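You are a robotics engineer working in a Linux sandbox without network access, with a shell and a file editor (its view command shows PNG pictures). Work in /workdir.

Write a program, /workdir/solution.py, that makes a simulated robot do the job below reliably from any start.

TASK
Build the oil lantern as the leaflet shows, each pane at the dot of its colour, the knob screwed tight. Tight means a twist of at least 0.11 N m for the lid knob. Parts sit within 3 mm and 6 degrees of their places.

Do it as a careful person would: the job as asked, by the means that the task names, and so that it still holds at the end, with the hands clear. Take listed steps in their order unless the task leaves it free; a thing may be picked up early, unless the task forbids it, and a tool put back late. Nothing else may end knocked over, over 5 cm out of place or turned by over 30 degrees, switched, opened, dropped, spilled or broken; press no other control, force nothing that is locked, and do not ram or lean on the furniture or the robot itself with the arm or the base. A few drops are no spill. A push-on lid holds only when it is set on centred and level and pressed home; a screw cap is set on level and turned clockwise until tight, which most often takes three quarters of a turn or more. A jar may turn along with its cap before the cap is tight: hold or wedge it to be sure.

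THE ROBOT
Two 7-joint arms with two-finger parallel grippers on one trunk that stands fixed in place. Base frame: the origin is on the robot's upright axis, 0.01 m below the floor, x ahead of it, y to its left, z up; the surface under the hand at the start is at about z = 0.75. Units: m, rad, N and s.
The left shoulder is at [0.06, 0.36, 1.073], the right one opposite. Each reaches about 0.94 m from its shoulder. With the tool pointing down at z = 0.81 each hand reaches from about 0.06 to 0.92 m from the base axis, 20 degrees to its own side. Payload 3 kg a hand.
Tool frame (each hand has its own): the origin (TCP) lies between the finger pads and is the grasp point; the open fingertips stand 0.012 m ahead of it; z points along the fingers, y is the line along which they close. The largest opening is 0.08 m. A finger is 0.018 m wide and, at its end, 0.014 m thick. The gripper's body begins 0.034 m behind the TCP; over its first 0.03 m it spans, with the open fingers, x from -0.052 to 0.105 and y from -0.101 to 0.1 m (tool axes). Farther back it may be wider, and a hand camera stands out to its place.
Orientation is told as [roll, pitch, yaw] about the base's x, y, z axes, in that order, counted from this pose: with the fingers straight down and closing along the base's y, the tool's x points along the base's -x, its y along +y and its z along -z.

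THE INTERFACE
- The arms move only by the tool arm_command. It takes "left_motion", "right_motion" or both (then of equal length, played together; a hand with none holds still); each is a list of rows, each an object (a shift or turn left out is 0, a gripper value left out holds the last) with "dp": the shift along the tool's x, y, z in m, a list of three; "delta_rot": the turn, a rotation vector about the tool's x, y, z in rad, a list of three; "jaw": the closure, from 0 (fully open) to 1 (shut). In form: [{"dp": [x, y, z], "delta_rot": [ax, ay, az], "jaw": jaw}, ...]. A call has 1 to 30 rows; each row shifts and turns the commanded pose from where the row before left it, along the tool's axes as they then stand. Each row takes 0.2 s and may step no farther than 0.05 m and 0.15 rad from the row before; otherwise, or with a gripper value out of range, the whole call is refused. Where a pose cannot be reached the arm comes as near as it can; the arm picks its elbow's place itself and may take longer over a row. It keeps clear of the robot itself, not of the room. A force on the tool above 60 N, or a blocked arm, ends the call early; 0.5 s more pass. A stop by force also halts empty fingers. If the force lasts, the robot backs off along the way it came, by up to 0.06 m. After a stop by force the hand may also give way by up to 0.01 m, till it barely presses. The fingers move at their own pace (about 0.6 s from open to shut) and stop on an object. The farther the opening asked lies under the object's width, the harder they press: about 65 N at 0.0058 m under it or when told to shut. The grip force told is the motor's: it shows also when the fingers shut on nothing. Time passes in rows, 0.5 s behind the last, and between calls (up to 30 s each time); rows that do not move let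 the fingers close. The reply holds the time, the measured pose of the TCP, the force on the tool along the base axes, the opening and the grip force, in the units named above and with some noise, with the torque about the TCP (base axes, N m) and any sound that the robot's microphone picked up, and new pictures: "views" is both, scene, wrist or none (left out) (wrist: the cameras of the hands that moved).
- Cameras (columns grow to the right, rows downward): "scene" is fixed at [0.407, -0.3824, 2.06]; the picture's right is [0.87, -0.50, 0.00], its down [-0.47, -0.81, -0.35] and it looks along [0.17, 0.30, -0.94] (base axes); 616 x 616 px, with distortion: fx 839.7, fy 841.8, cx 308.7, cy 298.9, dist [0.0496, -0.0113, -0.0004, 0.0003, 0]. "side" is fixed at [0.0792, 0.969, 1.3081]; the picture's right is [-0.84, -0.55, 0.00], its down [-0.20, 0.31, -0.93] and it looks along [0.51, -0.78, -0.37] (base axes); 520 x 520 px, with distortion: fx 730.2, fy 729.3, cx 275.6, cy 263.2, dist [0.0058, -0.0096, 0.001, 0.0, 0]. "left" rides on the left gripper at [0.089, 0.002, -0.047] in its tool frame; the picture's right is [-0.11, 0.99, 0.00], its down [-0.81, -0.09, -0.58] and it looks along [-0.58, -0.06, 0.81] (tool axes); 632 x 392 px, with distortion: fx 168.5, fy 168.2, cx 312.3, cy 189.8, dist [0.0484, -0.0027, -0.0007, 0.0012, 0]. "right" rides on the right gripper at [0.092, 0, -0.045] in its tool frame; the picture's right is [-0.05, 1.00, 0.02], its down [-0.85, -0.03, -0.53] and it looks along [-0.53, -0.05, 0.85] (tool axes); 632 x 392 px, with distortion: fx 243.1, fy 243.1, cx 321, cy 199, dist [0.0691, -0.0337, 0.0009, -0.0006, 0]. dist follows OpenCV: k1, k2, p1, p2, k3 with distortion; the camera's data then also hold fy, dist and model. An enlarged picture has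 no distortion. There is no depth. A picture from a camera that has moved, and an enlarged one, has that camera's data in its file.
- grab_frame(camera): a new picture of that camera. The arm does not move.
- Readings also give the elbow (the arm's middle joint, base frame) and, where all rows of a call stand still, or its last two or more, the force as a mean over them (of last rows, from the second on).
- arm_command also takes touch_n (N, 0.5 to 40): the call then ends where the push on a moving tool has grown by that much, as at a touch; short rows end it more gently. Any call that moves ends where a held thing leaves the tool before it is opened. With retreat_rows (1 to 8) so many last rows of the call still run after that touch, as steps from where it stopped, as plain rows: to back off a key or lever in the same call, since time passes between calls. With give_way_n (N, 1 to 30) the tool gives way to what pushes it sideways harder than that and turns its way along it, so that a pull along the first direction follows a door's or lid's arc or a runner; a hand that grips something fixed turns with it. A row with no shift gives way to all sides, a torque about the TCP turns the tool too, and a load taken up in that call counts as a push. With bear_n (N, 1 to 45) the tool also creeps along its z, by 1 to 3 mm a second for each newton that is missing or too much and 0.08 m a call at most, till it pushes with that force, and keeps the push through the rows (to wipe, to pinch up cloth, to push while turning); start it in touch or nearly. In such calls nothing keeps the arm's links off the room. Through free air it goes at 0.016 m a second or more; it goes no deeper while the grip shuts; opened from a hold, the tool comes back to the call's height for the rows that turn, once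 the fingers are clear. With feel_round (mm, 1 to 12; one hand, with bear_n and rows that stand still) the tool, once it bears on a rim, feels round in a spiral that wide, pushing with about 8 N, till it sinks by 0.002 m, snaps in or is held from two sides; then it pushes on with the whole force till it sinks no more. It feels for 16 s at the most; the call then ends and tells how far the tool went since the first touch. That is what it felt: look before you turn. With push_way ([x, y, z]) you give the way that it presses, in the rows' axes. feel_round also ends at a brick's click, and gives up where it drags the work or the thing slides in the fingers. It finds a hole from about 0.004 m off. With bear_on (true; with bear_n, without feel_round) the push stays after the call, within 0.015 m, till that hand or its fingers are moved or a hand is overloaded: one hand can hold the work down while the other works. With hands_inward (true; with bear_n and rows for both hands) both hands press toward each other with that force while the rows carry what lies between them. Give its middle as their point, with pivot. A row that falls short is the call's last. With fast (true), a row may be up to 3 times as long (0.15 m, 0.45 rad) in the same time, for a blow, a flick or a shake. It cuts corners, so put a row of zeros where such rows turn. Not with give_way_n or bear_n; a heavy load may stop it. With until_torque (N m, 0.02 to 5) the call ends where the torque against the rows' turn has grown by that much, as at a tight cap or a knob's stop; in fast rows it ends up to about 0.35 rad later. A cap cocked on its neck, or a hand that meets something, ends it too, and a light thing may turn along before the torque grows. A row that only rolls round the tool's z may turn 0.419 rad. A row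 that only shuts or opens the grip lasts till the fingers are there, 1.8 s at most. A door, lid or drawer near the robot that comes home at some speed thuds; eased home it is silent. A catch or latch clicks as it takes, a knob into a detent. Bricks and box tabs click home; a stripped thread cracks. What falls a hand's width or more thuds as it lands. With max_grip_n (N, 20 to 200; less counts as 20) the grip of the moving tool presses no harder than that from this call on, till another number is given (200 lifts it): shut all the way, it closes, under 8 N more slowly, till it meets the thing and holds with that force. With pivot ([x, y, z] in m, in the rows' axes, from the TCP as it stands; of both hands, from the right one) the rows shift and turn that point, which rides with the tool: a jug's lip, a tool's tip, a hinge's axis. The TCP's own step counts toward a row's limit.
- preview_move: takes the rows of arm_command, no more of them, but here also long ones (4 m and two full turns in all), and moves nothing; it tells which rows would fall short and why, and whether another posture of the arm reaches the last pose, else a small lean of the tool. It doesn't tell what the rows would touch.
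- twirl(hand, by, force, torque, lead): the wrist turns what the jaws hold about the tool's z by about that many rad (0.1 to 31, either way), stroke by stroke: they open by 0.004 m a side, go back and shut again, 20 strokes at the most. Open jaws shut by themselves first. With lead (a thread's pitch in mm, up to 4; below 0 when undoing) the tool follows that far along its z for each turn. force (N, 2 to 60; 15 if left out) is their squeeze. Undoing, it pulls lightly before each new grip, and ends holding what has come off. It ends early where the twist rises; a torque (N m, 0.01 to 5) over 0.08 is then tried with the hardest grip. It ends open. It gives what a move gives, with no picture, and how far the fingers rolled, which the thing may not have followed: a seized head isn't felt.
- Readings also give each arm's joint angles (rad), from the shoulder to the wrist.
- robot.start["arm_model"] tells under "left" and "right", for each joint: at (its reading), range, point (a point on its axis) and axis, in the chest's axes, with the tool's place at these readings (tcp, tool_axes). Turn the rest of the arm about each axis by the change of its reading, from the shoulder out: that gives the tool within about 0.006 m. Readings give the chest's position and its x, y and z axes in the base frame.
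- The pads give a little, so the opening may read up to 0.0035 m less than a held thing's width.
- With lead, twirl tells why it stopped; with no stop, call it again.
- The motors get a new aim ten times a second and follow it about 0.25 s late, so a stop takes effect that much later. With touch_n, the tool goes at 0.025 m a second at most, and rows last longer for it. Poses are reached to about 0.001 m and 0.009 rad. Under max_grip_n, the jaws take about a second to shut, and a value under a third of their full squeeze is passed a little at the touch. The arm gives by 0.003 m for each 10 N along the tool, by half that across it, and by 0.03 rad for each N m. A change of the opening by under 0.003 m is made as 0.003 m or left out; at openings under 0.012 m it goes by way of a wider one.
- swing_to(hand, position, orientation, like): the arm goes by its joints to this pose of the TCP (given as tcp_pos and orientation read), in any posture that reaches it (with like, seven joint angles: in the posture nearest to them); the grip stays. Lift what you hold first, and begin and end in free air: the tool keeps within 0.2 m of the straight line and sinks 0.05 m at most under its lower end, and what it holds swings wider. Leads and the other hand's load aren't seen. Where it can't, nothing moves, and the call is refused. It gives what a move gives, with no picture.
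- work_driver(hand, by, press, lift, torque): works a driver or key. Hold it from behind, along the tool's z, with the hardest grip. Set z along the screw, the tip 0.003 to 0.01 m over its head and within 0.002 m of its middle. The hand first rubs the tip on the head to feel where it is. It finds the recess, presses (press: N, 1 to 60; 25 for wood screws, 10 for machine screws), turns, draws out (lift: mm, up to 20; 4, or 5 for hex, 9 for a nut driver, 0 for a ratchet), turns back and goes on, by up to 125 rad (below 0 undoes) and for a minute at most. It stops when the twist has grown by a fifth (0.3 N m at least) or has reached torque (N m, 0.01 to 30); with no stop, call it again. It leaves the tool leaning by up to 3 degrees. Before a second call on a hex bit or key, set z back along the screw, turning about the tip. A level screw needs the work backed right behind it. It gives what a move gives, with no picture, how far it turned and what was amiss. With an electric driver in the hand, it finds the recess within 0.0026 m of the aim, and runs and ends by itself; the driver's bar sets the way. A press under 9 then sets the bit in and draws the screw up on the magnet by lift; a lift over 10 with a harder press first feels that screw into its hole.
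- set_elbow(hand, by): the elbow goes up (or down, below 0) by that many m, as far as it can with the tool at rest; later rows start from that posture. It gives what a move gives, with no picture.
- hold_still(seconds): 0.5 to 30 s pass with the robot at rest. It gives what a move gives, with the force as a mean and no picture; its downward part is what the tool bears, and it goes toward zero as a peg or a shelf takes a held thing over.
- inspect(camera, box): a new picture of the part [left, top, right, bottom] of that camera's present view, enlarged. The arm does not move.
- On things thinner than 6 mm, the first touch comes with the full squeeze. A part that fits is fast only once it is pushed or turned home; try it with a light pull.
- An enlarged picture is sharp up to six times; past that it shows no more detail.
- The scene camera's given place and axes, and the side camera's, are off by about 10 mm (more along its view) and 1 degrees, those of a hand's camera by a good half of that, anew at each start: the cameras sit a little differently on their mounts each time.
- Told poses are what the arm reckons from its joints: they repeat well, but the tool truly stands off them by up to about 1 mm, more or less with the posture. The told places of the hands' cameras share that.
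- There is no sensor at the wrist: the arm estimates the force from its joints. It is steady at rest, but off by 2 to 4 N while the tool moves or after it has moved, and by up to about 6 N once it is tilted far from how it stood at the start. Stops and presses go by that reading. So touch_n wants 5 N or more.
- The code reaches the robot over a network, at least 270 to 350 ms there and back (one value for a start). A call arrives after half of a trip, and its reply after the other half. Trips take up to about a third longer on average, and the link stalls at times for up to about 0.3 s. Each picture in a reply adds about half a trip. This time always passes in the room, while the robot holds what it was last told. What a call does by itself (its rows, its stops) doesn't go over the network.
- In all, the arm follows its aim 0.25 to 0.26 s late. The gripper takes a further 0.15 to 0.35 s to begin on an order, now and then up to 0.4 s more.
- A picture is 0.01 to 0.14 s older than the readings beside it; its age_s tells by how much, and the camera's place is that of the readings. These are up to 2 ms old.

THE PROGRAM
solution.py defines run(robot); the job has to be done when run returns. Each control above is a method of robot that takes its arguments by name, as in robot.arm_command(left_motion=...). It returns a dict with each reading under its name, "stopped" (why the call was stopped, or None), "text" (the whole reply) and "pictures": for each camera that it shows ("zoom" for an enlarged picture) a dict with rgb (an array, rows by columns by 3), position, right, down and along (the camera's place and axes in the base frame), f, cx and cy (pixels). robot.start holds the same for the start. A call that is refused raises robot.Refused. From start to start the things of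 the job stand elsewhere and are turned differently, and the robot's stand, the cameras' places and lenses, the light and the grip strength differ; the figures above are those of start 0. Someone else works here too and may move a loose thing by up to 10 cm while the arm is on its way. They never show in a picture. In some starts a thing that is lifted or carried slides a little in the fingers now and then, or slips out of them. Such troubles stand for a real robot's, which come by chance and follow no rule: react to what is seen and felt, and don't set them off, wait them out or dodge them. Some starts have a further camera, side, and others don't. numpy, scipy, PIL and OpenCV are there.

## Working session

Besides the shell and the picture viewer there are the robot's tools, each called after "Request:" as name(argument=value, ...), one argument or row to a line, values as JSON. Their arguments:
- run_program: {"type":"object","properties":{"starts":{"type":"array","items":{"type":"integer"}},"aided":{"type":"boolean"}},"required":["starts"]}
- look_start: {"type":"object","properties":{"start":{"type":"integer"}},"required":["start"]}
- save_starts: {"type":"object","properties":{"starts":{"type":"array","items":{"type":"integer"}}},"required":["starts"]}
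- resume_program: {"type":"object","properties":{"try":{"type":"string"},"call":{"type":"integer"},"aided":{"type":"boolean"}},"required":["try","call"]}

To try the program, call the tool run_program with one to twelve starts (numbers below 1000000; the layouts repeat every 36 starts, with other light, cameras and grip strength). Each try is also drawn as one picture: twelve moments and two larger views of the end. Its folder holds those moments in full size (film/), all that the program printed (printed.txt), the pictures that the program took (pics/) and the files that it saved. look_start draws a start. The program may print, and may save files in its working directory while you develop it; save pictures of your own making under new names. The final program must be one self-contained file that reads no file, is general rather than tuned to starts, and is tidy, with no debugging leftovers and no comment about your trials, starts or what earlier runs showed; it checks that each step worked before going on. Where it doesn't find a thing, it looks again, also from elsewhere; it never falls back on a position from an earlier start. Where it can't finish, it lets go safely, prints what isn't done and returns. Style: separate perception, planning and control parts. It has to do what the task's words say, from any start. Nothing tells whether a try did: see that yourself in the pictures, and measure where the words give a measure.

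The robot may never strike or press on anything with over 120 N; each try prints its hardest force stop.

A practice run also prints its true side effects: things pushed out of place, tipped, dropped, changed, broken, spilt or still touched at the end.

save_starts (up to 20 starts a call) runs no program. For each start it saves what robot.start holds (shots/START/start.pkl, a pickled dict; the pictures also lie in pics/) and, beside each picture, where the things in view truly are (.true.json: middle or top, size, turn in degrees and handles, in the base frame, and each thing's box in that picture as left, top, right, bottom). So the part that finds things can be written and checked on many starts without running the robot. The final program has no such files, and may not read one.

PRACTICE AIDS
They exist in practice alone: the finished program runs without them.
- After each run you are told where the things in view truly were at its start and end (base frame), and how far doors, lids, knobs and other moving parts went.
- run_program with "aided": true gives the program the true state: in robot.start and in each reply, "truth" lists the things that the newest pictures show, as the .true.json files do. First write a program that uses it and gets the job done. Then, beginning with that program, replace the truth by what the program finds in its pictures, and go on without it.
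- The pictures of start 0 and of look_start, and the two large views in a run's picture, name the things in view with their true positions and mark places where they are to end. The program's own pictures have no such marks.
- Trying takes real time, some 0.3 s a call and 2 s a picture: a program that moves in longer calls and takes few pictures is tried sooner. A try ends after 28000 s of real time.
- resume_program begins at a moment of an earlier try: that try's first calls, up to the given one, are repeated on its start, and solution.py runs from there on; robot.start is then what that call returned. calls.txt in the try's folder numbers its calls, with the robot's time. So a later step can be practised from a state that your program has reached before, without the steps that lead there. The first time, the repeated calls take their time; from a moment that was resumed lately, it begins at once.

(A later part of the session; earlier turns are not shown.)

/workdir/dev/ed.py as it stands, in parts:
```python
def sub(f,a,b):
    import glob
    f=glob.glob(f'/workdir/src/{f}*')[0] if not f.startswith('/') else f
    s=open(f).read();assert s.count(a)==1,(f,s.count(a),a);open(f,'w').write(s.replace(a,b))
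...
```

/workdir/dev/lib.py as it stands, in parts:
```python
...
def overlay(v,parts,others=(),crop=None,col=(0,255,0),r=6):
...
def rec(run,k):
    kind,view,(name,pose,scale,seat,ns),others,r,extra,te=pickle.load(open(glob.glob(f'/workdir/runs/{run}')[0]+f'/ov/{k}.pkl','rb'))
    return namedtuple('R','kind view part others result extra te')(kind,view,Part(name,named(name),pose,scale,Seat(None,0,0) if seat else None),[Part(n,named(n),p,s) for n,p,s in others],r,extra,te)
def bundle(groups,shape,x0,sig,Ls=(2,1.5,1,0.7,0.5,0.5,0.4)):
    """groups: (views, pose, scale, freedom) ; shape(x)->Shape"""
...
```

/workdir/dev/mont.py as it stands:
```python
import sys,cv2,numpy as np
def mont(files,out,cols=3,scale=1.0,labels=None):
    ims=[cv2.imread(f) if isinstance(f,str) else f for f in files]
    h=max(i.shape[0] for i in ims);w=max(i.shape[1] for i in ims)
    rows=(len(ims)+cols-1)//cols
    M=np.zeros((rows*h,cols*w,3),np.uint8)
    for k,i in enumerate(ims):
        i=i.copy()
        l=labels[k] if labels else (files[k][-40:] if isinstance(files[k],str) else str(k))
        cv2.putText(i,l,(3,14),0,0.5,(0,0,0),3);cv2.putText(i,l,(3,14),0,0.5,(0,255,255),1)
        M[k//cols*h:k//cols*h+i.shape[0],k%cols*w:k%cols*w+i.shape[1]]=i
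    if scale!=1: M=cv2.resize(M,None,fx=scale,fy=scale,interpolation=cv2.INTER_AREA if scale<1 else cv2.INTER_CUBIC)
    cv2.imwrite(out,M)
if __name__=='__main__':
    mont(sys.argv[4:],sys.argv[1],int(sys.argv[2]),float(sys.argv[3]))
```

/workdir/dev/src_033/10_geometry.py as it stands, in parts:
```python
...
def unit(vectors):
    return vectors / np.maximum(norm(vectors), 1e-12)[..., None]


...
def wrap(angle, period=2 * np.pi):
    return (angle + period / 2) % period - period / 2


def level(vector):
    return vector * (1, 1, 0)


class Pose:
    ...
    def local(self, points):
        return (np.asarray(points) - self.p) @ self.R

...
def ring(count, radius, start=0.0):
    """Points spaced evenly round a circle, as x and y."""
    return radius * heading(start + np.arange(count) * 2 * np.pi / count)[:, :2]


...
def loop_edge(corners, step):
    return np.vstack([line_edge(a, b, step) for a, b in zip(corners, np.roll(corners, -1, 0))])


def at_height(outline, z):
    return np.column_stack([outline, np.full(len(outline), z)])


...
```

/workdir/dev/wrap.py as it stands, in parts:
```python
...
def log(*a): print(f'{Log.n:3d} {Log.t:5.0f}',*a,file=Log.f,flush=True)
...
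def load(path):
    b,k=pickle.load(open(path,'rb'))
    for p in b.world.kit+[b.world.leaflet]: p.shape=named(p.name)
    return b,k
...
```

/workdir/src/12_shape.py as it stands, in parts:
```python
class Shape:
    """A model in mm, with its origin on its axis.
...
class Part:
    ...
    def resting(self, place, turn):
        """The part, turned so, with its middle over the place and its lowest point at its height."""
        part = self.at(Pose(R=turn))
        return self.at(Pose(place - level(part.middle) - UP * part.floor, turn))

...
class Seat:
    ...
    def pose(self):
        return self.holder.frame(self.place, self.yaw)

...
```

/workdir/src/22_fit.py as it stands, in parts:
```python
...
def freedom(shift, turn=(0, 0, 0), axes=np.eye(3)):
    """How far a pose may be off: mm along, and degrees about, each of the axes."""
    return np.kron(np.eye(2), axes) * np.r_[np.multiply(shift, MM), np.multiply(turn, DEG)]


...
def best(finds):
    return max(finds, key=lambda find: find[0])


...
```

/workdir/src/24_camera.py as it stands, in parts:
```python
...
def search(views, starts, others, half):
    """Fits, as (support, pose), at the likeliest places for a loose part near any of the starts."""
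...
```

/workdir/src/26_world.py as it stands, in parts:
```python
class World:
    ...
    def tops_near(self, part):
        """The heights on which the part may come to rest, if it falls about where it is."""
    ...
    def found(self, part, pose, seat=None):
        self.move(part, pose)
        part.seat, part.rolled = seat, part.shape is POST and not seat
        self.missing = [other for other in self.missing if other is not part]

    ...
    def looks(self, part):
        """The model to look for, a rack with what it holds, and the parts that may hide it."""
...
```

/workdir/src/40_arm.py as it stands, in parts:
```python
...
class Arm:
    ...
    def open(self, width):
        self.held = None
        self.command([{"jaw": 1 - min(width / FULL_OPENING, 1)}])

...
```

```bash
cd /workdir && cat src/60_job.py; cat dev/wrap.py dev/res.sh dev/drop.py
```

```text
class Builder:
    """Takes the leaflet's steps in their order."""

    TRIES = 7
    # The knob: a stroke's angle, the twist that counts as tight, and the push of each stroke.
    STROKE, TWIST = 4.6, 0.17
    RUNNING, TESTING = [15] * 7, [30, 37, 45]
    # Tries at a seat: the aim's shift along the tool's x and y (mm), and the push to feel round with.
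    PECKING = [(0, 0, 0), (-0.9, 0, 0), (0.6, 0, 0), (-1.7, 0, 8), (-0.5, 0.9, 0), (-0.5, -0.9, 12),
               (-0.5, 0, 25)]
    # The knob's thread may catch at a mere touch; drawing back would then lift the lid.
    FEELING = [(0, 0, 10), (0, 0, 12), (0, 0, 15)]

    def __init__(self, robot):
        self.world = World()
        self.body, self.planner = Body(robot, self.world), Planner(self.world)
        self.scout = Scout(self.body, self.world)
        self.steps, self.lost, self.tight, self.finished = [], None, False, False

    def build(self):
        scout = self.scout
        for action in (scout.survey, scout.map_clutter, scout.name_panes, self.lay_out_steps, self.make_room):
            self.persist(action)
        self.assemble()

    def assemble(self):
        for _ in range(3 * len(self.world.kit)):
            if self.finished:
                return self.body.park()
            self.persist(self.advance)
        raise Trouble("the work does not get on")

    def lay_out_steps(self):
        """Lists for each step its parts, with the seats that each may take."""
        world, base = self.world, self.world.base
        sockets = [Seat(base, socket, TENON, bearing(socket), 3) for socket in SOCKETS]
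        sockets.sort(key=lambda seat: -seat.pose.p[0])
        sides = {f"{colour} pane": Seat(base, (a + b) / 2, POST_HEIGHT + 12, bearing(b - a), 2)
                 for colour, a, b in zip(name_colours(world.dots), SOCKETS, np.roll(SOCKETS, -1, 0))}
        self.steps = [
            {world.dish: [Seat(base, UP * RECESS_FLOOR, BASE_TOP - RECESS_FLOOR)]},
            {world.cup: [Seat(world.dish, UP * 3, 12)]},
            {world.candle: [Seat(world.cup, UP * 2.8, 19.6)]},
            {post: sockets for post in world.posts},
            {pane: [sides[pane.name]] for pane in world.panes},
            {world.crown: [Seat(base, UP * (BASE_TOP + POST_HEIGHT), 12.4, turns=6)]},
            {world.bowl: [Seat(world.crown, UP * -0.4, 10.5)]},
            {world.lid: [Seat(world.bowl, UP * 15.8, 5.8)]},
            {world.knob: [Seat(world.lid, UP * 28, 4.6)]}]

    def undone(self):
        """Step by step, the parts that are not yet in place, each with a free seat."""
        steps = [[(part, self.world.free(seats)[0]) for part, seats in step.items() if part.seat not in seats]
                 for step in self.steps]
        return [wants for wants in steps if wants]

    def persist(self, action):
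        for tries_left in reversed(range(self.TRIES)):
            try:
                self.recover()
                return action()
            except Trouble as trouble:
                if not tries_left:
                    raise
                if isinstance(trouble, Lost):
                    self.lost = trouble.part

    def recover(self):
        """Puts down what a hand still holds, and finds what is lost or missing."""
        for arm in self.body.arms.values():
            if arm.held:
                self.put_down(arm)
        if self.lost:
            part, self.lost = self.lost, None
            seats = sum((step.get(part, []) for step in self.steps), self.world.slots_for(part))
            self.scout.find_again(part, seats)
        self.scout.survey()

    @contextmanager
    def attempt(self, pose):
        """Notes the tool pose as one to avoid, should something go wrong there."""
        try:
            yield
        except Trouble:
            self.world.mishaps.append(pose)
            raise

    def make_room(self):
        """Moves the parts away from the base that the growing lantern would hem in."""
        moves = [(part, seats[k % len(seats)]) for step in self.steps
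                 for k, (part, seats) in enumerate(step.items())]
        for k, (part, seat) in enumerate(moves):
            if not part.seat and k > 2:
                plan = self.planner.forethought(part, seat, moves[:k])
                if plan.hand:
                    self.bring([(part, plan.seat)])

    def advance(self):
        """Takes the next step; a part that has fallen over is first stood up, as soon as it can be."""
        if not self.undone():
            return self.true_up() if self.tight else self.tighten()
        wants = self.undone()[0]
        standing = [(part, seat) for part, seat in wants if not part.lies]
        fallen = [(part, stand) for part, _ in wants if part.lies for stand in self.planner.stands(part)]
        if fallen and standing:
            with suppress(NoWay):
                return self.bring(fallen)
        self.bring(standing or fallen)

    def bring(self, wants):
        """Brings one of the parts to its seat, or nearer to it."""
        for _ in range(4):
            plan = self.planner.choose(wants)
            arm, part, believed = self.body.arms[plan.hand], plan.part, plan.part.pose
            with self.attempt(believed @ plan.grip):
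                self.body.go_over(arm, believed @ plan.grip, opening(part, plan.pinch))
                self.scout.locate(arm.camera, part, 5 * MM, np.pi)
                if norm(part.pose.p - believed.p) < 4 * MM and part.pose.angle_to(believed) < 5 * DEG:
                    self.take(arm, plan)
            if arm.held:
                return self.put(arm, plan.seat)
            wants = [want for want in wants if want[0] is part]
        raise Trouble(f"the {part.name} cannot be measured")

    def take(self, arm, plan):
        part = plan.part
        goal = part.pose @ plan.grip
        clear = 30 * MM if part.lies else part.cloud[:, 2].max() - arm.bulk().lowest(goal) + 6 * MM
        back = clear * (way_out(goal) if part.lies else UP)
        arm.lower(goal.shifted(back))
        if not self.scout.sees(arm.camera, part, 4 * MM, 5 * DEG):
            raise Lost(part)
        goal = part.pose @ plan.grip
        arm.settle(goal.shifted(back), MM)
        if part.lies:
            arm.dip(goal, deeper=3 * MM * (arm.bulk().lowest(goal) < part.floor + MM))
        else:
            arm.lower(goal)
        arm.hold(part, plan.pinch)
        depth, part.seat = part.seat.depth if part.seat else 0, None
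        arm.move(arm.aim.shifted(UP * (depth + 10) * part.scale), step=8 * MM)

    def put(self, arm, seat):
        """Sets the held part into the seat, lets go, and looks whether it sits right."""
        part = arm.held
        cost, turn = self.planner.placing(arm, seat)
        if cost == np.inf:
            raise Trouble(f"the {part.name} cannot be set in as it is held")
        with self.attempt(seat.pose @ turn @ arm.grip):
            self.insert(arm, seat, turn)
            # Round parts go toward the lantern's axis, so that their play does not add up.
            stacked = part.shape.round and part.shape is not KNOB
            inward = level((seat.pose.p + seat.holder.root.pose.p) / 2 - part.pose.p)
            arm.let_go(opening(part, arm.pinch), inward * stacked)
            self.world.found(part, seat.pose @ turn, seat if seat.holder.shape else None)
            self.scout.locate(arm.camera, part, 0 if part.root is self.world.base else 4 * MM, np.pi)
            if part.seat and not seat.holds(part.pose):
                raise Lost(part)

    def insert(self, arm, seat, turn):
        """Lowers the part into the seat; where it stands on the rim, aims anew, then feels round."""
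        def goal(height):
            return (seat.pose @ turn @ arm.grip).shifted(UP * height)

        def look(*search):
            if seat.holder.shape:
                self.scout.locate(arm.camera, seat.holder, *search)
            self.scout.check_grip(arm)

        mouth, end = seat.depth * arm.held.scale, last_drop(arm.held, arm.pinch, seat)
        home = end + (min(0.55 * mouth, 4 * MM) or 4 * MM)
        self.body.go_over(arm, goal(mouth + 35 * MM))
        look(5 * MM, np.pi)
        arm.lower(goal(mouth + 15 * MM))
        for x, y, push in self.FEELING if arm.held.shape is KNOB else self.PECKING:
            look()
            aside = level(arm.aim.R @ (x, y, 0)) * MM
            arm.settle(goal(mouth + 12 * MM).shifted(aside), 0.7 * MM)
            arm.touch(goal((end if mouth else 0) - 3 * MM).shifted(aside))
            if push and arm.pose.p[2] > goal(home).p[2]:
                arm.feel(push, 2.5 * MM)
            if arm.pose.p[2] < goal(home).p[2]:
                return
            arm.move(Pose(level(arm.aim.p) + UP * max(goal(mouth + 15 * MM).p[2], arm.aim.p[2] + 10 * MM),
                          arm.aim.R), step=8 * MM)
        raise Trouble(f"the {arm.held.name} does not go in")

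    def put_down(self, arm):
        rests = self.planner.rests(arm.held)
        if not rests:
            raise Trouble(f"there is no room for the {arm.held.name}")
        self.put(arm, min(rests, key=lambda rest: self.planner.placing(arm, rest)[0]))

    def at_knob(self, arm, start):
        """The tool pose that grips the seated knob, with the last joint at the start angle."""
        pose = tool_pose(self.world.knob.point(UP * (KNOB_PINCH.tips + 1)) + 12 * MM * UP)
        return pose.turned(UP * (start - roll(arm.hand, pose)))

    def over_knob(self, start):
        """Brings the nearer hand over the knob and measures where that is; gives the arm."""
        knob = self.world.knob
        arm = self.body.nearest(knob.pose.p)
        self.body.go_over(arm, self.at_knob(arm, start), opening(knob, KNOB_PINCH))
        self.scout.locate(arm.camera, self.world.lid, 5 * MM, np.pi)
        self.scout.locate(arm.camera, knob, 2 * MM)
        return arm

    def grip_knob(self, arm, start):
        arm.settle(self.at_knob(arm, start), 0.6 * MM)
        arm.shut(self.world.knob, KNOB_PINCH)

    def tighten(self):
        """Screws the knob down till the twist is enough. Pressing keeps the lid from turning along."""
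        def twist(**options):
            return np.mean([arm.wring(0.06, **options) for _ in range(20)])

        world, half = self.world, self.STROKE / 2
        arm = self.over_knob(half)
        for press in self.RUNNING + self.TESTING:
            testing = press in self.TESTING
            self.grip_knob(arm, half)
            with arm.bearing_down(press):
                arm.wring(half if testing else self.STROKE, bear_n=press)
                loaded = testing and twist(bear_n=press)
            arm.open(opening(world.knob, KNOB_PINCH))
            if testing:
                arm.wring(roll(arm.hand, arm.aim))
                self.tight = loaded - twist() > self.TWIST
            arm.wring(roll(arm.hand, arm.aim) - half)
            arm.aim_anew()
            if self.tight:
                return
            self.scout.sees(arm.camera, world.lid, 4 * MM, np.pi)
            self.scout.sees(arm.camera, world.knob, 2 * MM)
        raise Trouble("the knob does not get tight")

    def true_up(self):
        """Looks whether the top still sits right, and brings it back onto the axis by the knob."""
        world, arm = self.world, self.over_knob(0)
        inward = level(world.base.pose.p - world.knob.pose.p)
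        if world.lid.pose.lean > 4 * DEG:
            raise Lost(world.lid)
        self.finished = norm(inward) < 1.8 * MM
        if not self.finished:
            self.grip_knob(arm, 0)
            arm.let_go(opening(world.knob, KNOB_PINCH), inward)

    def give_up(self, reason):
        """Sets down what is held, takes the hands away, and tells what is left to do."""
        for arm in self.body.arms.values():
            with suppress(Trouble):
                if arm.held:
                    self.put_down(arm)
            with suppress(Trouble):
                if arm.held:
                    arm.touch(arm.aim.shifted(UP * (self.world.table - arm.aim.p[2])))
                    arm.open(opening(arm.held, arm.pinch))
        with suppress(Trouble):
            self.body.park()
        left = [f"setting in the {part.name}" for wants in self.undone() for part, _ in wants]
        left += [] if self.tight else ["tightening the knob"]
        print(f"Stopped: {reason}. Not done: {', '.join(left) if self.steps else 'all of the job'}.")


def run(robot):
    builder = Builder(robot)
    try:
        builder.build()
    except Exception as reason:
        builder.give_up(reason)
"""dev wrapper: logs + overlays + snapshots"""
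import sys,os,pickle,time,traceback,glob
sys.path.insert(0,'/workdir/dev')
import lib as L
from lib import np,cv2,MM,DEG
class Log:
    n=0;t=0;truth=[];k=0;robot=None;views=[];sides=[]
def log(*a): print(f'{Log.n:3d} {Log.t:5.0f}',*a,file=Log.f,flush=True)
class Proxy:
    def __getattr__(s,name):
        if name.startswith('__'): raise AttributeError(name)
        f=getattr(Log.robot,name)
        if name in('start','Refused'): return f
        def g(**k):
            r=f(**k);Log.n+=1;Log.t=r.get('time_s',Log.t)
            if r.get('truth') and r.get('pictures'): Log.truth=r['truth']
            if name not in('inspect','grab_frame'):
                h=k.get('hand') or ('left' if 'left_motion' in k else 'right')
                print(Log.n,h,r.get(h+'_tcp_pos'),r.get(h+'_orientation'),r.get(h+'_joint angles'),r.get(h+'_elbow'),file=open('joints.txt','a'))
                extra=[l.replace("the force on the tool changed by as much as was asked; the commanded pose now lies on the row's line, as far along as the tool got",'touch') for l in r['text'].split('\n') if not l.startswith(('left_','right_','time_s','chest','left joints','right joints','stops so far'))]
                if name=='set_elbow': log('   elbow',r.get(h+'_elbow'))
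                elif extra: log('   !',h,r.get(h+'_tcp_pos'),r.get(h+'_ft_force'),r.get(h+'_width'),*extra)
            return r
        return g
def hook(owner,name,after,before=None):
    f=getattr(owner,name)
    def g(*a,**k):
        if before: before(*a,**k)
        t=time.process_time()
        try: r=f(*a,**k)
        except L.Trouble as e:
            if not hasattr(e,'told'): e.told=1;log('TROUBLE',name,e)
            raise
        Log.dt=time.process_time()-t
        if after: after(r,*a,**k)
        return r
    setattr(owner,name,g)
def terr(part):
    key=part.name if 'pane' in part.name or 'rack' in part.name else {'lid':'pierced','candle':'votive'}.get(part.name,part.name)
    C=[np.array(t['centre']) for t in Log.truth if key in t['name']]
    if not C: return ''
    c=min(C,key=lambda c:L.norm(c-part.middle));return 'true'+str(((part.point((0,0,(part.shape.low[2]+part.shape.high[2])/2))-c)/MM).round(1))
def shown(kind,r,view,part,others,**extra):
    Log.k+=1;p=part.at(r[1])
    log(f'  #{Log.k} {kind} {part.name} {r[0]:.2f} d{((p.pose.p-part.pose.p)/MM).round(1)} r{(L.rotvec(p.pose.R@part.pose.R.T)/DEG).round(1)}',terr(p),f'{Log.dt:.1f}s')
    im=L.overlay(view,[p],others);cv2.putText(im,f'{part.name} {r[0]:.2f}',(5,im.shape[0]-8),0,0.6,(0,255,255),2);cv2.imwrite(f'ov/{Log.k}.jpg',im)
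    kept,view.kept=view.kept,{}
    pickle.dump((kind,view,(part.name,part.pose,part.scale,bool(part.seat),len(part.shape.solids)),[(o.name,o.pose,o.scale) for o in others],r,extra,terr(p)),open(f'ov/{Log.k}.pkl','wb'));view.kept=kept
def install():
    hook(L,'recognise',lambda r,v,p,o,*a:shown('see',r,v,p,o,args=a))
    hook(L,'recognise_held',lambda r,v,p,t,o:shown('held',r,v,p,o,tool=t))
    hook(L.Scout,'sight_base',lambda r,s,c,g,d:shown('gauge '+c.name,(r[1],r[2].pose),r[0],g,()))
    hook(L.Scout,'find_base',lambda r,s:log('BASE',s.world.base.pose.p,round(s.world.base.scale*1e3,4),[round(t['size'][0]/.1418,3) for t in Log.robot.start.get('truth',[]) if 'crown' in t['name']],L.name_colours(s.world.dots),[(c.fix.p/MM,L.rotvec(c.fix.R)/DEG) for c in [a.camera for a in s.body.arms.values()]]))
    hook(L.Scout,'name_panes',lambda r,s:log('PANES',[(p.name,terr(p)) for p in s.world.panes]))
    hook(L.Planner,'choose',lambda p,s,w:log(f'PLAN {p.part.name} {p.hand} cost {p.cost:.1f} w{p.pinch.width} tilt {L.tool_tilt(p.part.pose@p.grip)/DEG:.0f} roll {L.roll(p.hand,p.part.pose@p.grip):.1f} at {p.part.pose.p} -> {p.seat.holder.name} {Log.dt:.1f}s'))
    hook(L.Arm,'settle',lambda r,a,p,w:log('   settle',((a.pose.p-p.p)/MM).round(1),(L.rotvec(a.pose.R@p.R.T)/DEG).round(1)))
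    hook(L.Arm,'touch',lambda r,a,p,*x:log('   touched' if r else '   reached',((a.pose.p-p.p)/MM).round(1),(L.rotvec(a.pose.R@p.R.T)/DEG).round(1)))
    hook(L.Arm,'shut',lambda r,a,p,*x,**k:log('   shut',p.name,(a.width/p.scale).round(1)))
    def putting(b,a,s): Log.part=a.held
    hook(L.Builder,'put',lambda r,b,a,s:log('PLACED',Log.part.name,((Log.part.pose.p-s.pose.p)/MM).round(1),s.holder.name),putting)
    hook(L.Builder,'give_up',None,lambda b,r:log('SAY give up',traceback.format_exc() if not isinstance(r,L.Trouble) else r))
    def sides(r,vs,p,o):
        Log.sides.append((r,vs,p,o))
    def rounded(r,s,p,seats):
        if Log.sides:
            r_,vs,q,o=max(Log.sides,key=lambda x:x[0][0])
            for v in vs: shown('side',r_,v,q,o)
        log('ROUND',p.name,r,bool(p.seat),p.pose.p,round(p.pose.lean/DEG),[round(float(x[0][0]),2) for x in Log.sides],f'{Log.dt:.0f}s');Log.sides.clear()
    hook(L,'recognise_from_sides',sides);hook(L.Scout,'look_round',rounded)
    def clut(r,v,t,k):
        Log.k+=1;im=v.rgb[...,::-1].copy()
        for u in v.project(r): cv2.circle(im,tuple(int(a) for a in u),1,(255,0,255),-1)
        cv2.imwrite(f'ov/{Log.k}.jpg',im);log(f'  #{Log.k} clutter',len(r))
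    hook(L,'find_clutter',clut)
    hook(L.Arm,'wring',lambda r,a,ang,**k:log('   wring',round(ang,1),k,a.pose.p,r) if abs(ang)>.1 else print(r,end=' ',file=Log.f))
    def snap(b,*a): pickle.dump((b,Log.k),open(f'snap/{Log.n}.pkl','wb'));log('---')
    hook(L.Builder,'recover',None,snap);hook(L.Builder,'advance',None)
def named(name):
    return getattr(L,(name if 'rack' in name else name.split()[-1]).upper().replace(' ','_'))
def load(path):
    b,k=pickle.load(open(path,'rb'))
    for p in b.world.kit+[b.world.leaflet]: p.shape=named(p.name)
    return b,k
def run(robot,resume=None,job=None):
    Log.robot=robot;Log.f=open('log.txt','w');os.makedirs('ov',exist_ok=True);os.makedirs('snap',exist_ok=True);install();t=time.time()
    try:
        if resume:
            b,Log.k=load(f'/workdir/runs/{resume[0]}/snap/{resume[1]}.pkl');Log.n=resume[1]
            (job or L.Builder.assemble)(b)
        elif job: job(L.Builder(Proxy()))
        else: L.run(Proxy())
        log('END')
    except Exception: log(traceback.format_exc())
    log('real',round(time.time()-t),'cpu',round(time.process_time()));print(' '*3000)
# res.sh [run call]
if [ -n "$1" ]; then A=",resume=('$1',$2)"; fi
cat > /workdir/solution.py <<F
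import sys; sys.path.insert(0,'/workdir/dev')
import wrap
def run(robot): wrap.run(robot$A)
F
import wrap as W,os
from wrap import L,np
def run(robot,picks=None,resume=None):
    rng=np.random.default_rng(int(os.getcwd().split('start')[-1])+int(os.getcwd().split('/')[-1][:3])*100);count={};done=set()
    picks=picks or {('post',1),('post',4),('pane',2),('pane',5)}|{(n,0) for n in rng.choice(['cup','candle','crown','bowl','lid','knob'],2,False)}
    f=L.Body.go_over
    def g(body,arm,pose,width=None):
        part=arm.held
        if part and part not in done:
            done.add(part);kind=part.name.split()[-1];count[kind]=count.get(kind,-1)+1
            if (kind,count[kind]) in picks:
                room=L.Room(body.world,part);route=room.route(arm.bulk(),arm.aim,room.hover(arm.bulk(),pose))
                route=route[:max(3,int(len(route)*rng.uniform(.35,.85)))]
                rows=sum((L.rows_between(a,b,.045) for a,b in zip([arm.aim,*route],route)),[]);rows[max(len(rows)-3,0)]['jaw']=max(0,1-(arm.width+.012)/.08)
                arm.held=None;arm.command(rows);arm.aim=arm.pose;part.pose=arm.pose@arm.grip.inverse();W.log('TROUBLE x DROP',part.name);e=L.Lost(part);e.told=1;raise e
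        return f(body,arm,pose,width)
    L.Body.go_over=g
    def assemble(b):
        fails=0
        while not b.finished and fails<4:
            try: b.persist(b.advance)
            except L.Trouble as e:
                fails+=1;w=b.world
                bad=w.missing[:1] or [p for ws in b.undone()[:1] for p,_ in ws][:1]
                W.log('TROUBLE x FAILED',[p.name for p in bad])
                if any(a.held for a in b.body.arms.values()): raise
                for p in bad:
                    for s in b.steps: s.pop(p,None)
                    if p in w.missing: w.missing.remove(p);w.kit.remove(p)
                    if p.name in('cup','crown','bowl','lid','knob'):
                        if p.name!='cup': return
                        b.steps[2].clear()
        b.body.park()
    L.Builder.assemble=assemble;L.Builder.TRIES=4
    W.run(robot,resume=resume,job=assemble if resume else None)
```

```bash
cd /workdir && cat dev/lib.py dev/why.py dev/plansim.py dev/ed.py dev/dg.py dev/lg.sh dev/ov.sh; ls runs | tail -30; df -h /workdir | tail -1
```

```text
import sys,pickle,glob,time,json; sys.path.insert(0,'/workdir/dev')
for f in sorted(glob.glob('/workdir/src/*.py')): exec(compile(open(f).read(),f,'exec'))
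from mont import mont
np.set_printoptions(precision=3,suppress=True,linewidth=170)
def overlay(v,parts,others=(),crop=None,col=(0,255,0),r=6):
    im=v.rgb[...,::-1].copy();U=[]
    for p in parts:
        U.append(v.project(seen_edges(v,p,others)[0]))
    U=np.vstack(U) if U else np.zeros((0,2))
    if crop and len(U):
        c=(U.min(0)+U.max(0))/2;h=np.ptp(U,axis=0).max()*0.65;k=crop/2/h
        A=np.array([[k,0,crop/2-k*c[0]],[0,k,crop/2-k*c[1]]]);im=cv2.warpAffine(im,A,(crop,crop),flags=cv2.INTER_CUBIC);U=U@A[:,:2].T+A[:,2]
    for u in U: cv2.circle(im,tuple(int(a) for a in np.round(u*8)),r,col,-1,cv2.LINE_AA,3)
    return im
def shot(s):
    S=pickle.load(open(f'/workdir/shots/{s}/start.pkl','rb'))
    T=json.load(open(glob.glob(f'/workdir/shots/{s}/pics/*scene.true.json')[0]))
    return S,(T if isinstance(T,list) else T.get('things',T))
SHOTS=list(range(20))+[36,40,72]
def load4(path):
    C={h:Pose(*c) for h,c in pickle.load(open('/workdir/dev/cal4.pkl','rb')).items()};V={}
    for n,k,r,t in pickle.load(open(path,'rb')):
        if n in('inspect','grab_frame'):
            p=list(r['pictures'].values())[0];v=View(p,camera_pose(p)@C.get(k['camera'],Pose()));v.truth=r.get('truth');v.camera=k['camera'];V.setdefault(t,[]).append(v)
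    return V
def genfit(views,model,x0,sig,Ls=(4,3,2,1.5,1,0.7,0.5,0.5),others=()):
    """model(x)->Part"""
    x0=np.array(x0,float)+np.random.default_rng(0).random(len(x0))*0.01;x=x0.copy();sig=np.array(sig,float)
    def pts(p,v):
        E=p.shape.edges(p.pose.local(v.pose.p)/p.scale);return p.point(E[:,:3]),E[:,3:]@p.pose.R.T
    for L in Ls:
        J=[];r=[];p=model(x);Q=[model(x+1e-5*e) for e in np.eye(len(x))]
        for v in views:
            P,T=pts(p,v);n,off=edge_offsets(v,P,T,L*MM);ok=np.isfinite(off)&v.shows(P,5)
            for o in (p,*others,*v.fingers): ok&=~o.hides(P,v.pose.p)
            J.append(np.array([((pts(q,v)[0]-P)*n).sum(1)/1e-5 for q in Q]).T[ok]/MM);r.append(off[ok]/MM)
        J=np.vstack(J);r=np.concatenate(r);dx=np.zeros(len(x))
        for s in np.geomspace(L/2,max(L/8,0.12),8):
            w=1/(1+((r-J@dx)/s)**2)**2/0.3**2
            dx=np.linalg.solve(J.T@(J*w[:,None])+np.diag(1/sig**2),J.T@(w*r)-(x-x0)/sig**2)
        x+=dx
    print(x,'n',len(r),'med',np.median(abs(r)).round(3),'support',[round(support(v,model(x),others),2) for v in views]);return model(x)
def tri(vs,px):
    A=0;b=0
    for v,u in zip(vs,px):
        d=v.rays([u])[0];M=np.eye(3)-np.outer(d,d);A=A+M;b=b+M@v.pose.p
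    return np.linalg.solve(A,b)/MM
def named(name): return globals()[(name if 'rack' in name else name.split()[-1]).upper().replace(' ','_')]
def rec(run,k):
    kind,view,(name,pose,scale,seat,ns),others,r,extra,te=pickle.load(open(glob.glob(f'/workdir/runs/{run}')[0]+f'/ov/{k}.pkl','rb'))
    return namedtuple('R','kind view part others result extra te')(kind,view,Part(name,named(name),pose,scale,Seat(None,0,0) if seat else None),[Part(n,named(n),p,s) for n,p,s in others],r,extra,te)
def bundle(groups,shape,x0,sig,Ls=(2,1.5,1,0.7,0.5,0.5,0.4)):
    """groups: (views, pose, scale, freedom) ; shape(x)->Shape"""
    x0=np.array(x0,float)+np.random.default_rng(0).random(len(x0))*0.01;x=x0.copy();n=len(x);G=len(groups);S=np.zeros((G,6));sig=np.r_[sig,np.ones(6*G)]
    def part(g,sh): v,p,sc,F=groups[g];t=F@S[g];return Part('p',sh,p.turned(t[3:]).shifted(t[:3]),sc)
    def pts(p,v):
        E=p.shape.edges(p.pose.local(v.pose.p)/p.scale);return p.point(E[:,:3]),E[:,3:]@p.pose.R.T
    for L in Ls:
        J=[];r=[];sh=shape(x);Q=[shape(x+1e-5*e) for e in np.eye(n)]
        for g in range(G):
            p=part(g,sh)
            for v in groups[g][0]:
                P,T=pts(p,v);a,off=edge_offsets(v,P,T,L*MM);ok=np.isfinite(off)&v.shows(P,5)
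                for o in (p,*v.fingers,*getattr(v,'others',())): ok&=~o.hides(P,v.pose.p)
                j=np.zeros((len(P),n+6*G));j[:,:n]=np.array([((pts(part(g,q),v)[0]-P)*a).sum(1)/1e-5 for q in Q]).T
                j[:,n+6*g:n+6*g+6]=np.c_[a,np.cross(P-p.pose.p,a)]@groups[g][3];J.append(j[ok]/MM);r.append(off[ok]/MM)
        J=np.vstack(J);r=np.concatenate(r);dx=np.zeros(n+6*G)
        for s in np.geomspace(L/2,max(L/6,0.15),8):
            w=1/(1+((r-J@dx)/s)**2)**2/0.4**2
            dx=np.linalg.solve(J.T@(J*w[:,None])+np.diag(1/sig**2),J.T@(w*r)-np.r_[x-x0,S.ravel()]/sig**2)
        x+=dx[:n];S+=dx[n:].reshape(G,6)
    P=[part(g,shape(x)) for g in range(G)]
    print(x.round(2),'med',np.median(abs(r)).round(3),'support',[float(round(support(v,p,getattr(v,'others',())),2)) for g,p in zip(groups,P) for v in g[0]],[((g[3]@s)[:3]/MM).round(1).tolist() for g,s in zip(groups,S)])
    return [overlay(v,[p],getattr(v,'others',()),crop=420) for g,p in zip(groups,P) for v in g[0]]
from lib import *
import wrap as W
b,_=W.load(f'/workdir/runs/{sys.argv[1]}/snap/{sys.argv[2]}.pkl');w=b.world;P=b.planner
part=[p for p in w.kit if p.lies][0];room=Room(w,part);names=[p.name for p in w.others(part)]+['table']
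import collections
def why(pose,tag,turns):
    C=collections.Counter()
    for (c,pinch,g),hand in itertools.product(G,HANDS):
        bulk=Bulk(hand,opening(part,pinch))
        for t in symmetries(turns):
            q=pose@t@g
            if posture_cost(hand,q)==np.inf: C['posture']+=1;continue
            gp=room.gaps(bulk,q,0);C[names[gp.argmin()] if gp.min()<=0 else 'ok']+=1
    print(tag,pose.p,dict(C))
G=grips(part);why(part.pose,'pick',part.shape.turns);print(w.table,part.cloud[:,2].min())
for r in P.rests(part)[:4]: why(r.pose,'rest',part.shape.turns)
for r in w.free(w.slots_for(part))[:2]: why(r.pose,'slot',r.turns)
from lib import *
import wrap as W
def fresh(d):
    F=sorted(glob.glob(d+'/snap/*'),key=lambda f:int(f.split('/')[-1][:-4]))
    for f in F:
        o,_=W.load(f)
        if o.steps: break
    else: return None
    b=Builder.__new__(Builder);w=b.world=World();b.planner=Planner(w);w.resize(o.world.base.scale);w.missing=[];w.table=o.world.table;w.leaflet.pose=o.world.leaflet.pose;w.clutter=o.world.clutter
    for p,q in zip(w.kit,o.world.kit): p.pose,p.name=q.pose,q.name
    w.dots=o.world.dots
    if isinstance(w.dots,list): w.dots=np.array([cv2.cvtColor(np.uint8([[[HUES[n]//2,255,255]]]),cv2.COLOR_HSV2RGB)[0,0] for n in w.dots],float)
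    b.lay_out_steps();b.o=[]
    def bring(wants):
        p=b.planner.choose(wants);tl=tool_tilt(p.part.pose@p.grip)/DEG
        b.o.append(f"{p.part.name[:3]}:{p.hand[0].upper()}{p.cost:.0f}"+(f'/{tl:.0f}' if tl>9 else '')+('e' if p.pinch.edgewise else '*' if p.pinch.cost else '')+('>'+p.seat.holder.name[-4:] if p.seat.holder.root is not w.base else ''))
        p.part.pose=p.seat.pose;p.part.seat=p.seat if p.seat.holder.shape else None
    b.bring=bring
    return b
if __name__=='__main__':
  for d in sorted(sum((glob.glob(f'/workdir/runs/{a}') for a in sys.argv[1:]),[])):
    b=fresh(d);t=time.time()
    if not b: continue
    try:
      b.make_room()
      while b.undone() and len(b.o)<30: b.advance()
    except Trouble as e: b.o.append(str(e))
    print(d[14:],*[x for x in b.o if len(x)>6 or x[-1]>'2'],round(time.time()-t))
def sub(f,a,b):
    import glob
    f=glob.glob(f'/workdir/src/{f}*')[0] if not f.startswith('/') else f
    s=open(f).read();assert s.count(a)==1,(f,s.count(a),a);open(f,'w').write(s.replace(a,b))
def between(f,a,b,new):
    import glob
    f=glob.glob(f'/workdir/src/{f}*')[0] if not f.startswith('/') else f
    s=open(f).read();i=s.index(a);j=s.index(b,i+1) if b else len(s);open(f,'w').write(s[:i]+new+s[j:])
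"""digest of run logs"""
import sys,glob,re,collections
for d in sorted(glob.glob(f'/workdir/runs/{sys.argv[1]}*'),key=lambda d:int(d.split('start')[1])):
    T=open(d+'/log.txt').read().split('\n');o=[];seen=collections.Counter()
    def once(n,t):
        key=re.sub(r'[\d.]+','',t);seen[key]+=1
        if seen[key]<3: o.append(f'<{n} {t}>')
    for l in T:
        l=re.sub(r' stops so far: \d+, the hardest at \d+ N','',l);w=l.split()
        if 'PLACED' in l: o.append(w[3][:3])
        elif 'TROUBLE' in l: once(w[0],' '.join(w[4:]).replace('the ',''))
        elif 'went since' in l: o.append('~')
        elif ' ! ' in l and not l.endswith('touch'):
            t=l[l.rindex(']')+2:].replace('out of reach, approached as far as the arm can','short')[:75]
            if ' ' in t: once(w[0],t)
        elif 'END' in l or ' real ' in l or 'Error' in l or 'SAY' in l: o.append(l[-130:] if 'END' not in l else 'END')
    print(d[14:],' '.join(o)[:1100])
# lg.sh run from to [width]
awk -v a=$2 -v b=$3 '$1>=a && $1<=b' /workdir/runs/$1/log.txt | grep -v -e '---' | sed -E 's/ +/ /g; s/\[ /[/g; s/ [0-9.]+s$//; s/stopped in row//; s/the (left|right) tool went since the first touch/went/' | cut -d' ' -f1-40 | cut -c1-${4:-120}
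# usage: ov.sh run cols scale n...
d=$(ls -d /workdir/runs/*$1 | tail -1); c=$2; s=$3; shift 3
cd $d/ov; python /workdir/dev/mont.py /workdir/view/a.png $c $s $(for n in "$@"; do echo $n.jpg; done)
029_start10
029_start11
029_start12
029_start13
029_start2
029_start6
029_start7
029_start8
029_start9
030_start1
030_start14
030_start15
030_start16
030_start17
030_start18
030_start19
030_start3
031_start0
031_start14
031_start15
031_start17
031_start18
031_start19
032_start0
033_start36
033_start37
033_start40
033_start47
033_start54
033_start55
/dev/vda        252G   20G   62G  24% /
```

```bash
cd /workdir/dev && (timeout 560 python plansim.py '033*' 2>&1 | cut -c1-300)
```

```text
033_start36 yel:R3 pur:R4 blu:R14/23e>rack blu:R3 red:R18/38e>rack gre:R24/15e 5
033_start37 yel:R3 blu:R3 ora:R9e>rack 8
033_start40 3
033_start47 kno:L3/15>able dis:R6 yel:R3 blu:L3 gre:R4/15* pur:R5/15 bow:L3 lid:L2/15 10
033_start54 kno:L5/23>able cup:L3/23 blu:R3* 8
033_start55 pos:L2/15 pos:R2/15 gre:L3 4
```

```bash
cd /workdir/dev && cat > t20.py <<'E'
from lib import *
import wrap as W
# offline look_round on recorded side views
def go(run,snap,ks,name):
    b,_=W.load(f'/workdir/runs/{run}/snap/{snap}.pkl');w=b.world
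    part=b.lost;print(part.name,part.pose.p)
    views=[rec(run,k).view for k in ks]
    w.found(part,part.pose);model,others=w.looks(part);place=level(part.middle)
    finds=[]
    for turns in STANCES[part.shape]:
        t=time.time()
        starts=[model.resting(place+UP*top,rot(UP*part.pose.yaw)@turn) for top in w.tops_near(part) for turn in turns]
        f=search(views,starts,others,0.12);finds+=f
        print(len(starts),round(time.time()-t),[(round(s,2),round(p.lean/DEG)) for s,p in f])
    s,p=best(finds);print(s,p.p,p.lean/DEG,model.at(p).floor-w.table)
    return [overlay(v,[model.at(p)],others) for v in views]
import os
for r in('033_start40','033_start54'):
    print(sorted(int(f[:-4]) for f in os.listdir(f'/workdir/runs/{r}/snap')))
    print(os.popen(f'grep -e TROUBLE -e ROUND /workdir/runs/{r}/log.txt|head -5').read())
E
python t20.py
```

```text
[0, 74, 82, 94, 121, 146, 178, 205, 233, 276, 322, 352, 371, 377]
371   702 TROUBLE put the post is not where it was
377   720 ROUND post True False [0.694 0.05  0.747] 90 [0.09, 0.48, 0.27, 0.17, 0.1, 0.15, 0.48, 0.35, 0.37, 0.35, 0.38, 0.31, 0.31, 0.3, 0.19, 0.16, 0.1, 0.13, 0.15, 0.19, 0.21, 0.18, 0.16, 0.17, 0.16, 0.19, 0.17] 8s
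377   720 TROUBLE choose no hand can bring the post to its place
377   720 TROUBLE choose no hand can bring the post to its place
377   720 TROUBLE choose no hand can bring the post to its place

[0, 79, 85, 97, 105, 131, 152, 182, 209, 260, 285, 313, 338, 368, 393, 421, 431, 509, 581, 651, 711, 734, 759, 768, 783, 791, 806, 839, 862]
431   854 TROUBLE put the purple pane is not where it was
437   867 ROUND purple pane False False [ 0.787 -0.198  0.867] 0 [0.12, 0.13, 0.25, 0.12, 0.23, 0.31, 0.16, 0.13, 0.0, 0.0, 0.24, 0.35, 0.34, 0.28, 0.22] 3s
509   955 TROUBLE recover the purple pane is not to be seen
581  1042 TROUBLE recover the purple pane is not to be seen
651  1126 TROUBLE recover the purple pane is not to be seen
```

```bash
cd /workdir/dev && sed -i '/^import os/,$d' t20.py && cat >> t20.py <<'E'
if __name__=='__main__':
    I=go('033_start40',371,(144,145,146),'post')+go('033_start54',431,(165,166,167),'pane')
    cv2.imwrite('/workdir/view/a.png',mont(I,3))
E
cat mont.py; python t20.py
```

```text
import sys,cv2,numpy as np
def mont(files,out,cols=3,scale=1.0,labels=None):
    ims=[cv2.imread(f) if isinstance(f,str) else f for f in files]
    h=max(i.shape[0] for i in ims);w=max(i.shape[1] for i in ims)
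    rows=(len(ims)+cols-1)//cols
    M=np.zeros((rows*h,cols*w,3),np.uint8)
    for k,i in enumerate(ims):
        i=i.copy()
        l=labels[k] if labels else (files[k][-40:] if isinstance(files[k],str) else str(k))
        cv2.putText(i,l,(3,14),0,0.5,(0,0,0),3);cv2.putText(i,l,(3,14),0,0.5,(0,255,255),1)
        M[k//cols*h:k//cols*h+i.shape[0],k%cols*w:k%cols*w+i.shape[1]]=i
    if scale!=1: M=cv2.resize(M,None,fx=scale,fy=scale,interpolation=cv2.INTER_AREA if scale<1 else cv2.INTER_CUBIC)
    cv2.imwrite(out,M)
if __name__=='__main__':
    mont(sys.argv[4:],sys.argv[1],int(sys.argv[2]),float(sys.argv[3]))Traceback (most recent call last):
  File "/workdir/dev/t20.py", line 18, in <module>
    I=go('033_start40',371,(144,145,146),'post')+go('033_start54',431,(165,166,167),'pane')
      ~~^^^^^^^^^^^^^^^^^^^^^^^^^^^^^^^^^^^^^^^^
  File "/workdir/dev/t20.py", line 5, in go
    b,_=W.load(f'/workdir/runs/{run}/snap/{snap}.pkl');w=b.world
        ~~~~~~^^^^^^^^^^^^^^^^^^^^^^^^^^^^^^^^^^^^^^^^
  File "/workdir/dev/wrap.py", line 81, in load
    b,k=pickle.load(open(path,'rb'))
        ~~~~~~~~~~~^^^^^^^^^^^^^^^^^
TypeError: Pinch.__new__() takes from 3 to 9 positional arguments but 10 were given
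```

```bash
cd /workdir/dev && python - <<'E'
from ed import *
sub('/workdir/dev/wrap.py',"""    b,k=pickle.load(open(path,'rb'))
""","""    b,k=Old(open(path,'rb')).load()
    if not hasattr(b.scout,'doubted'): b.scout.doubted=set()
""")
sub('/workdir/dev/wrap.py',"def load(path):","""class OldPinch:
    def __new__(c,*a): return L.Pinch(*a[:len(L.Pinch._fields)])
class Old(pickle.Unpickler):
    def find_class(s,m,n): return OldPinch if n=='Pinch' else super().find_class(m,n)
def load(path):""")
sub('/workdir/dev/t20.py',"cv2.imwrite('/workdir/view/a.png',mont(I,3))","mont(I,'/workdir/view/a.png',3,0.8)")
E
python t20.py
```

```text
post [0.664 0.085 0.893]
2 2 [(np.float64(0.47), 91), (np.float64(0.33), 87), (np.float64(0.39), 89), (np.float64(0.39), 90), (np.float64(0.36), 89), (np.float64(0.37), 89), (np.float64(0.33), 95), (np.float64(0.25), 89)]
10 15 [(np.float64(0.35), 74), (np.float64(0.32), 61), (np.float64(0.16), 62), (np.float64(0.36), 78), (np.float64(0.3), 79), (np.float64(0.3), 76), (np.float64(0.3), 77), (np.float64(0.24), 46), (np.float64(0.18), 31), (np.float64(0.24), 43), (np.float64(0.16), 46), (np.float64(0.21), 56)]
0.4734634140306675 [0.694 0.051 0.747] 90.64949595868119 -0.0016985561101016122
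purple pane [ 0.787 -0.198  0.867]
2 1 [(np.float64(0.28), 90), (np.float64(0.28), 90), (np.float64(0.48), 91), (np.float64(0.48), 89), (np.float64(0.31), 90), (np.float64(0.31), 90), (np.float64(0.37), 86), (np.float64(0.37), 94)]
20 24 [(np.float64(0.32), 29), (np.float64(0.24), 59), (np.float64(0.2), 88), (np.float64(0.58), 22), (np.float64(0.41), 27), (np.float64(0.27), 90), (np.float64(0.26), 76), (np.float64(0.15), 91), (np.float64(0.16), 58), (np.float64(0.26), 59), (np.float64(0.22), 89), (np.float64(0.22), 90)]
0.5790896319109522 [ 0.785 -0.207  0.751] 21.606776266629993 0.019187036857427953
```

View /workdir/view/a.png

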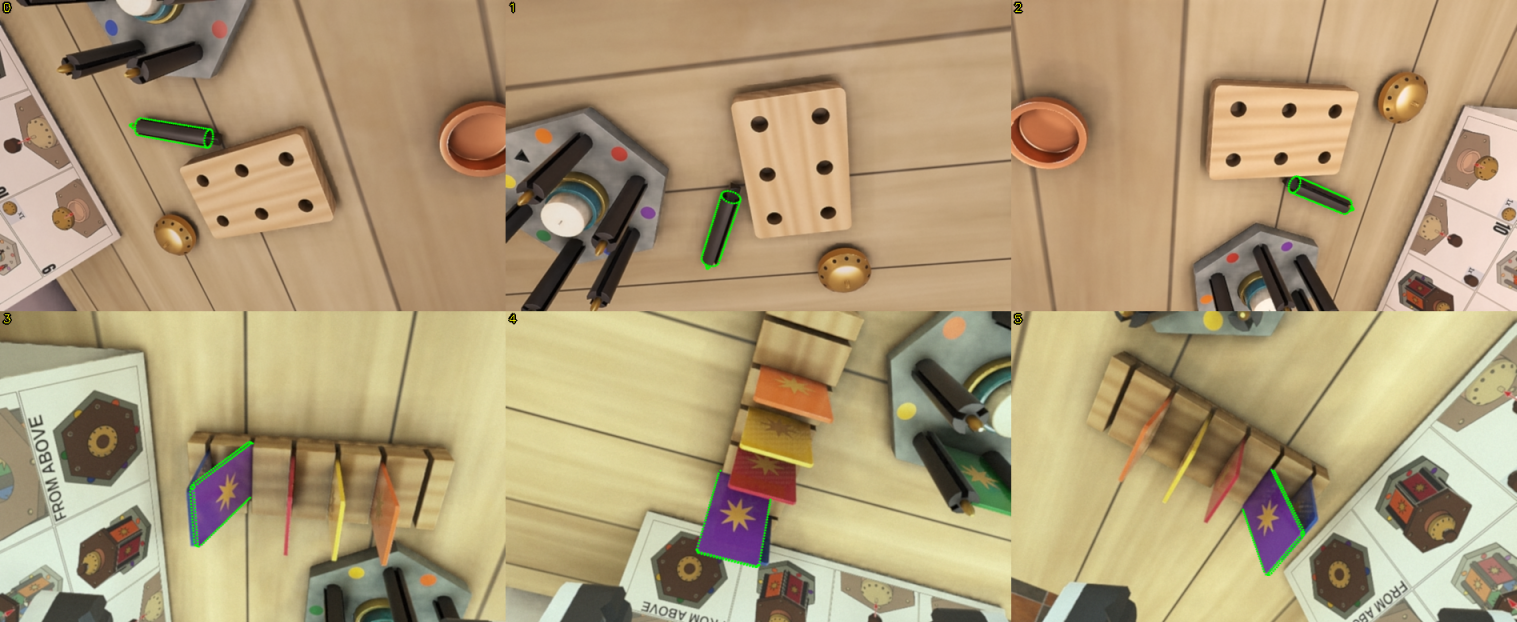

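```bash
cd /workdir/dev && cat > t21.py <<'E'
from lib import *
import re
def star(x):
    o=np.array([p for a,b in zip(ring(8,x[0]),ring(8,x[1],np.pi/8)) for p in (a,b)])+(0,x[2])
    return Shape(PANE.solids,[loop_edge(at_height(o,y)[:,[0,2,1]],4) for y in(-1.4,1.4)],turns=2)
G=[]
for run in ('033_start36','033_start55','033_start47'):
    ks=[int(m) for m in re.findall(r'#(\d+) see (?:purple|blue|green) pane 0.[789]',open(f'/workdir/runs/{run}/log.txt').read())]
    for k in ks[:8]:
        r=rec(run,k);v=r.view;v.others=r.others
        if abs(unit(r.result[1].local(v.pose.p))[1])>0.35: G.append(([v],r.result[1],r.part.scale,freedom((1,1,.5),(1,1,1))))
print(len(G))
I=bundle(G,star,[15.5,6.5,38.5],[2,2,2])
mont(I[:8],'/workdir/view/a.png',4,0.8)
E
python t21.py
```

```text
3
[16.2   6.35 38.59] med 0.042 support [0.87, 0.87, 0.93] [[0.2, 0.1, -0.0], [0.1, 0.0, 0.0], [0.0, 0.0, 0.1]]
```

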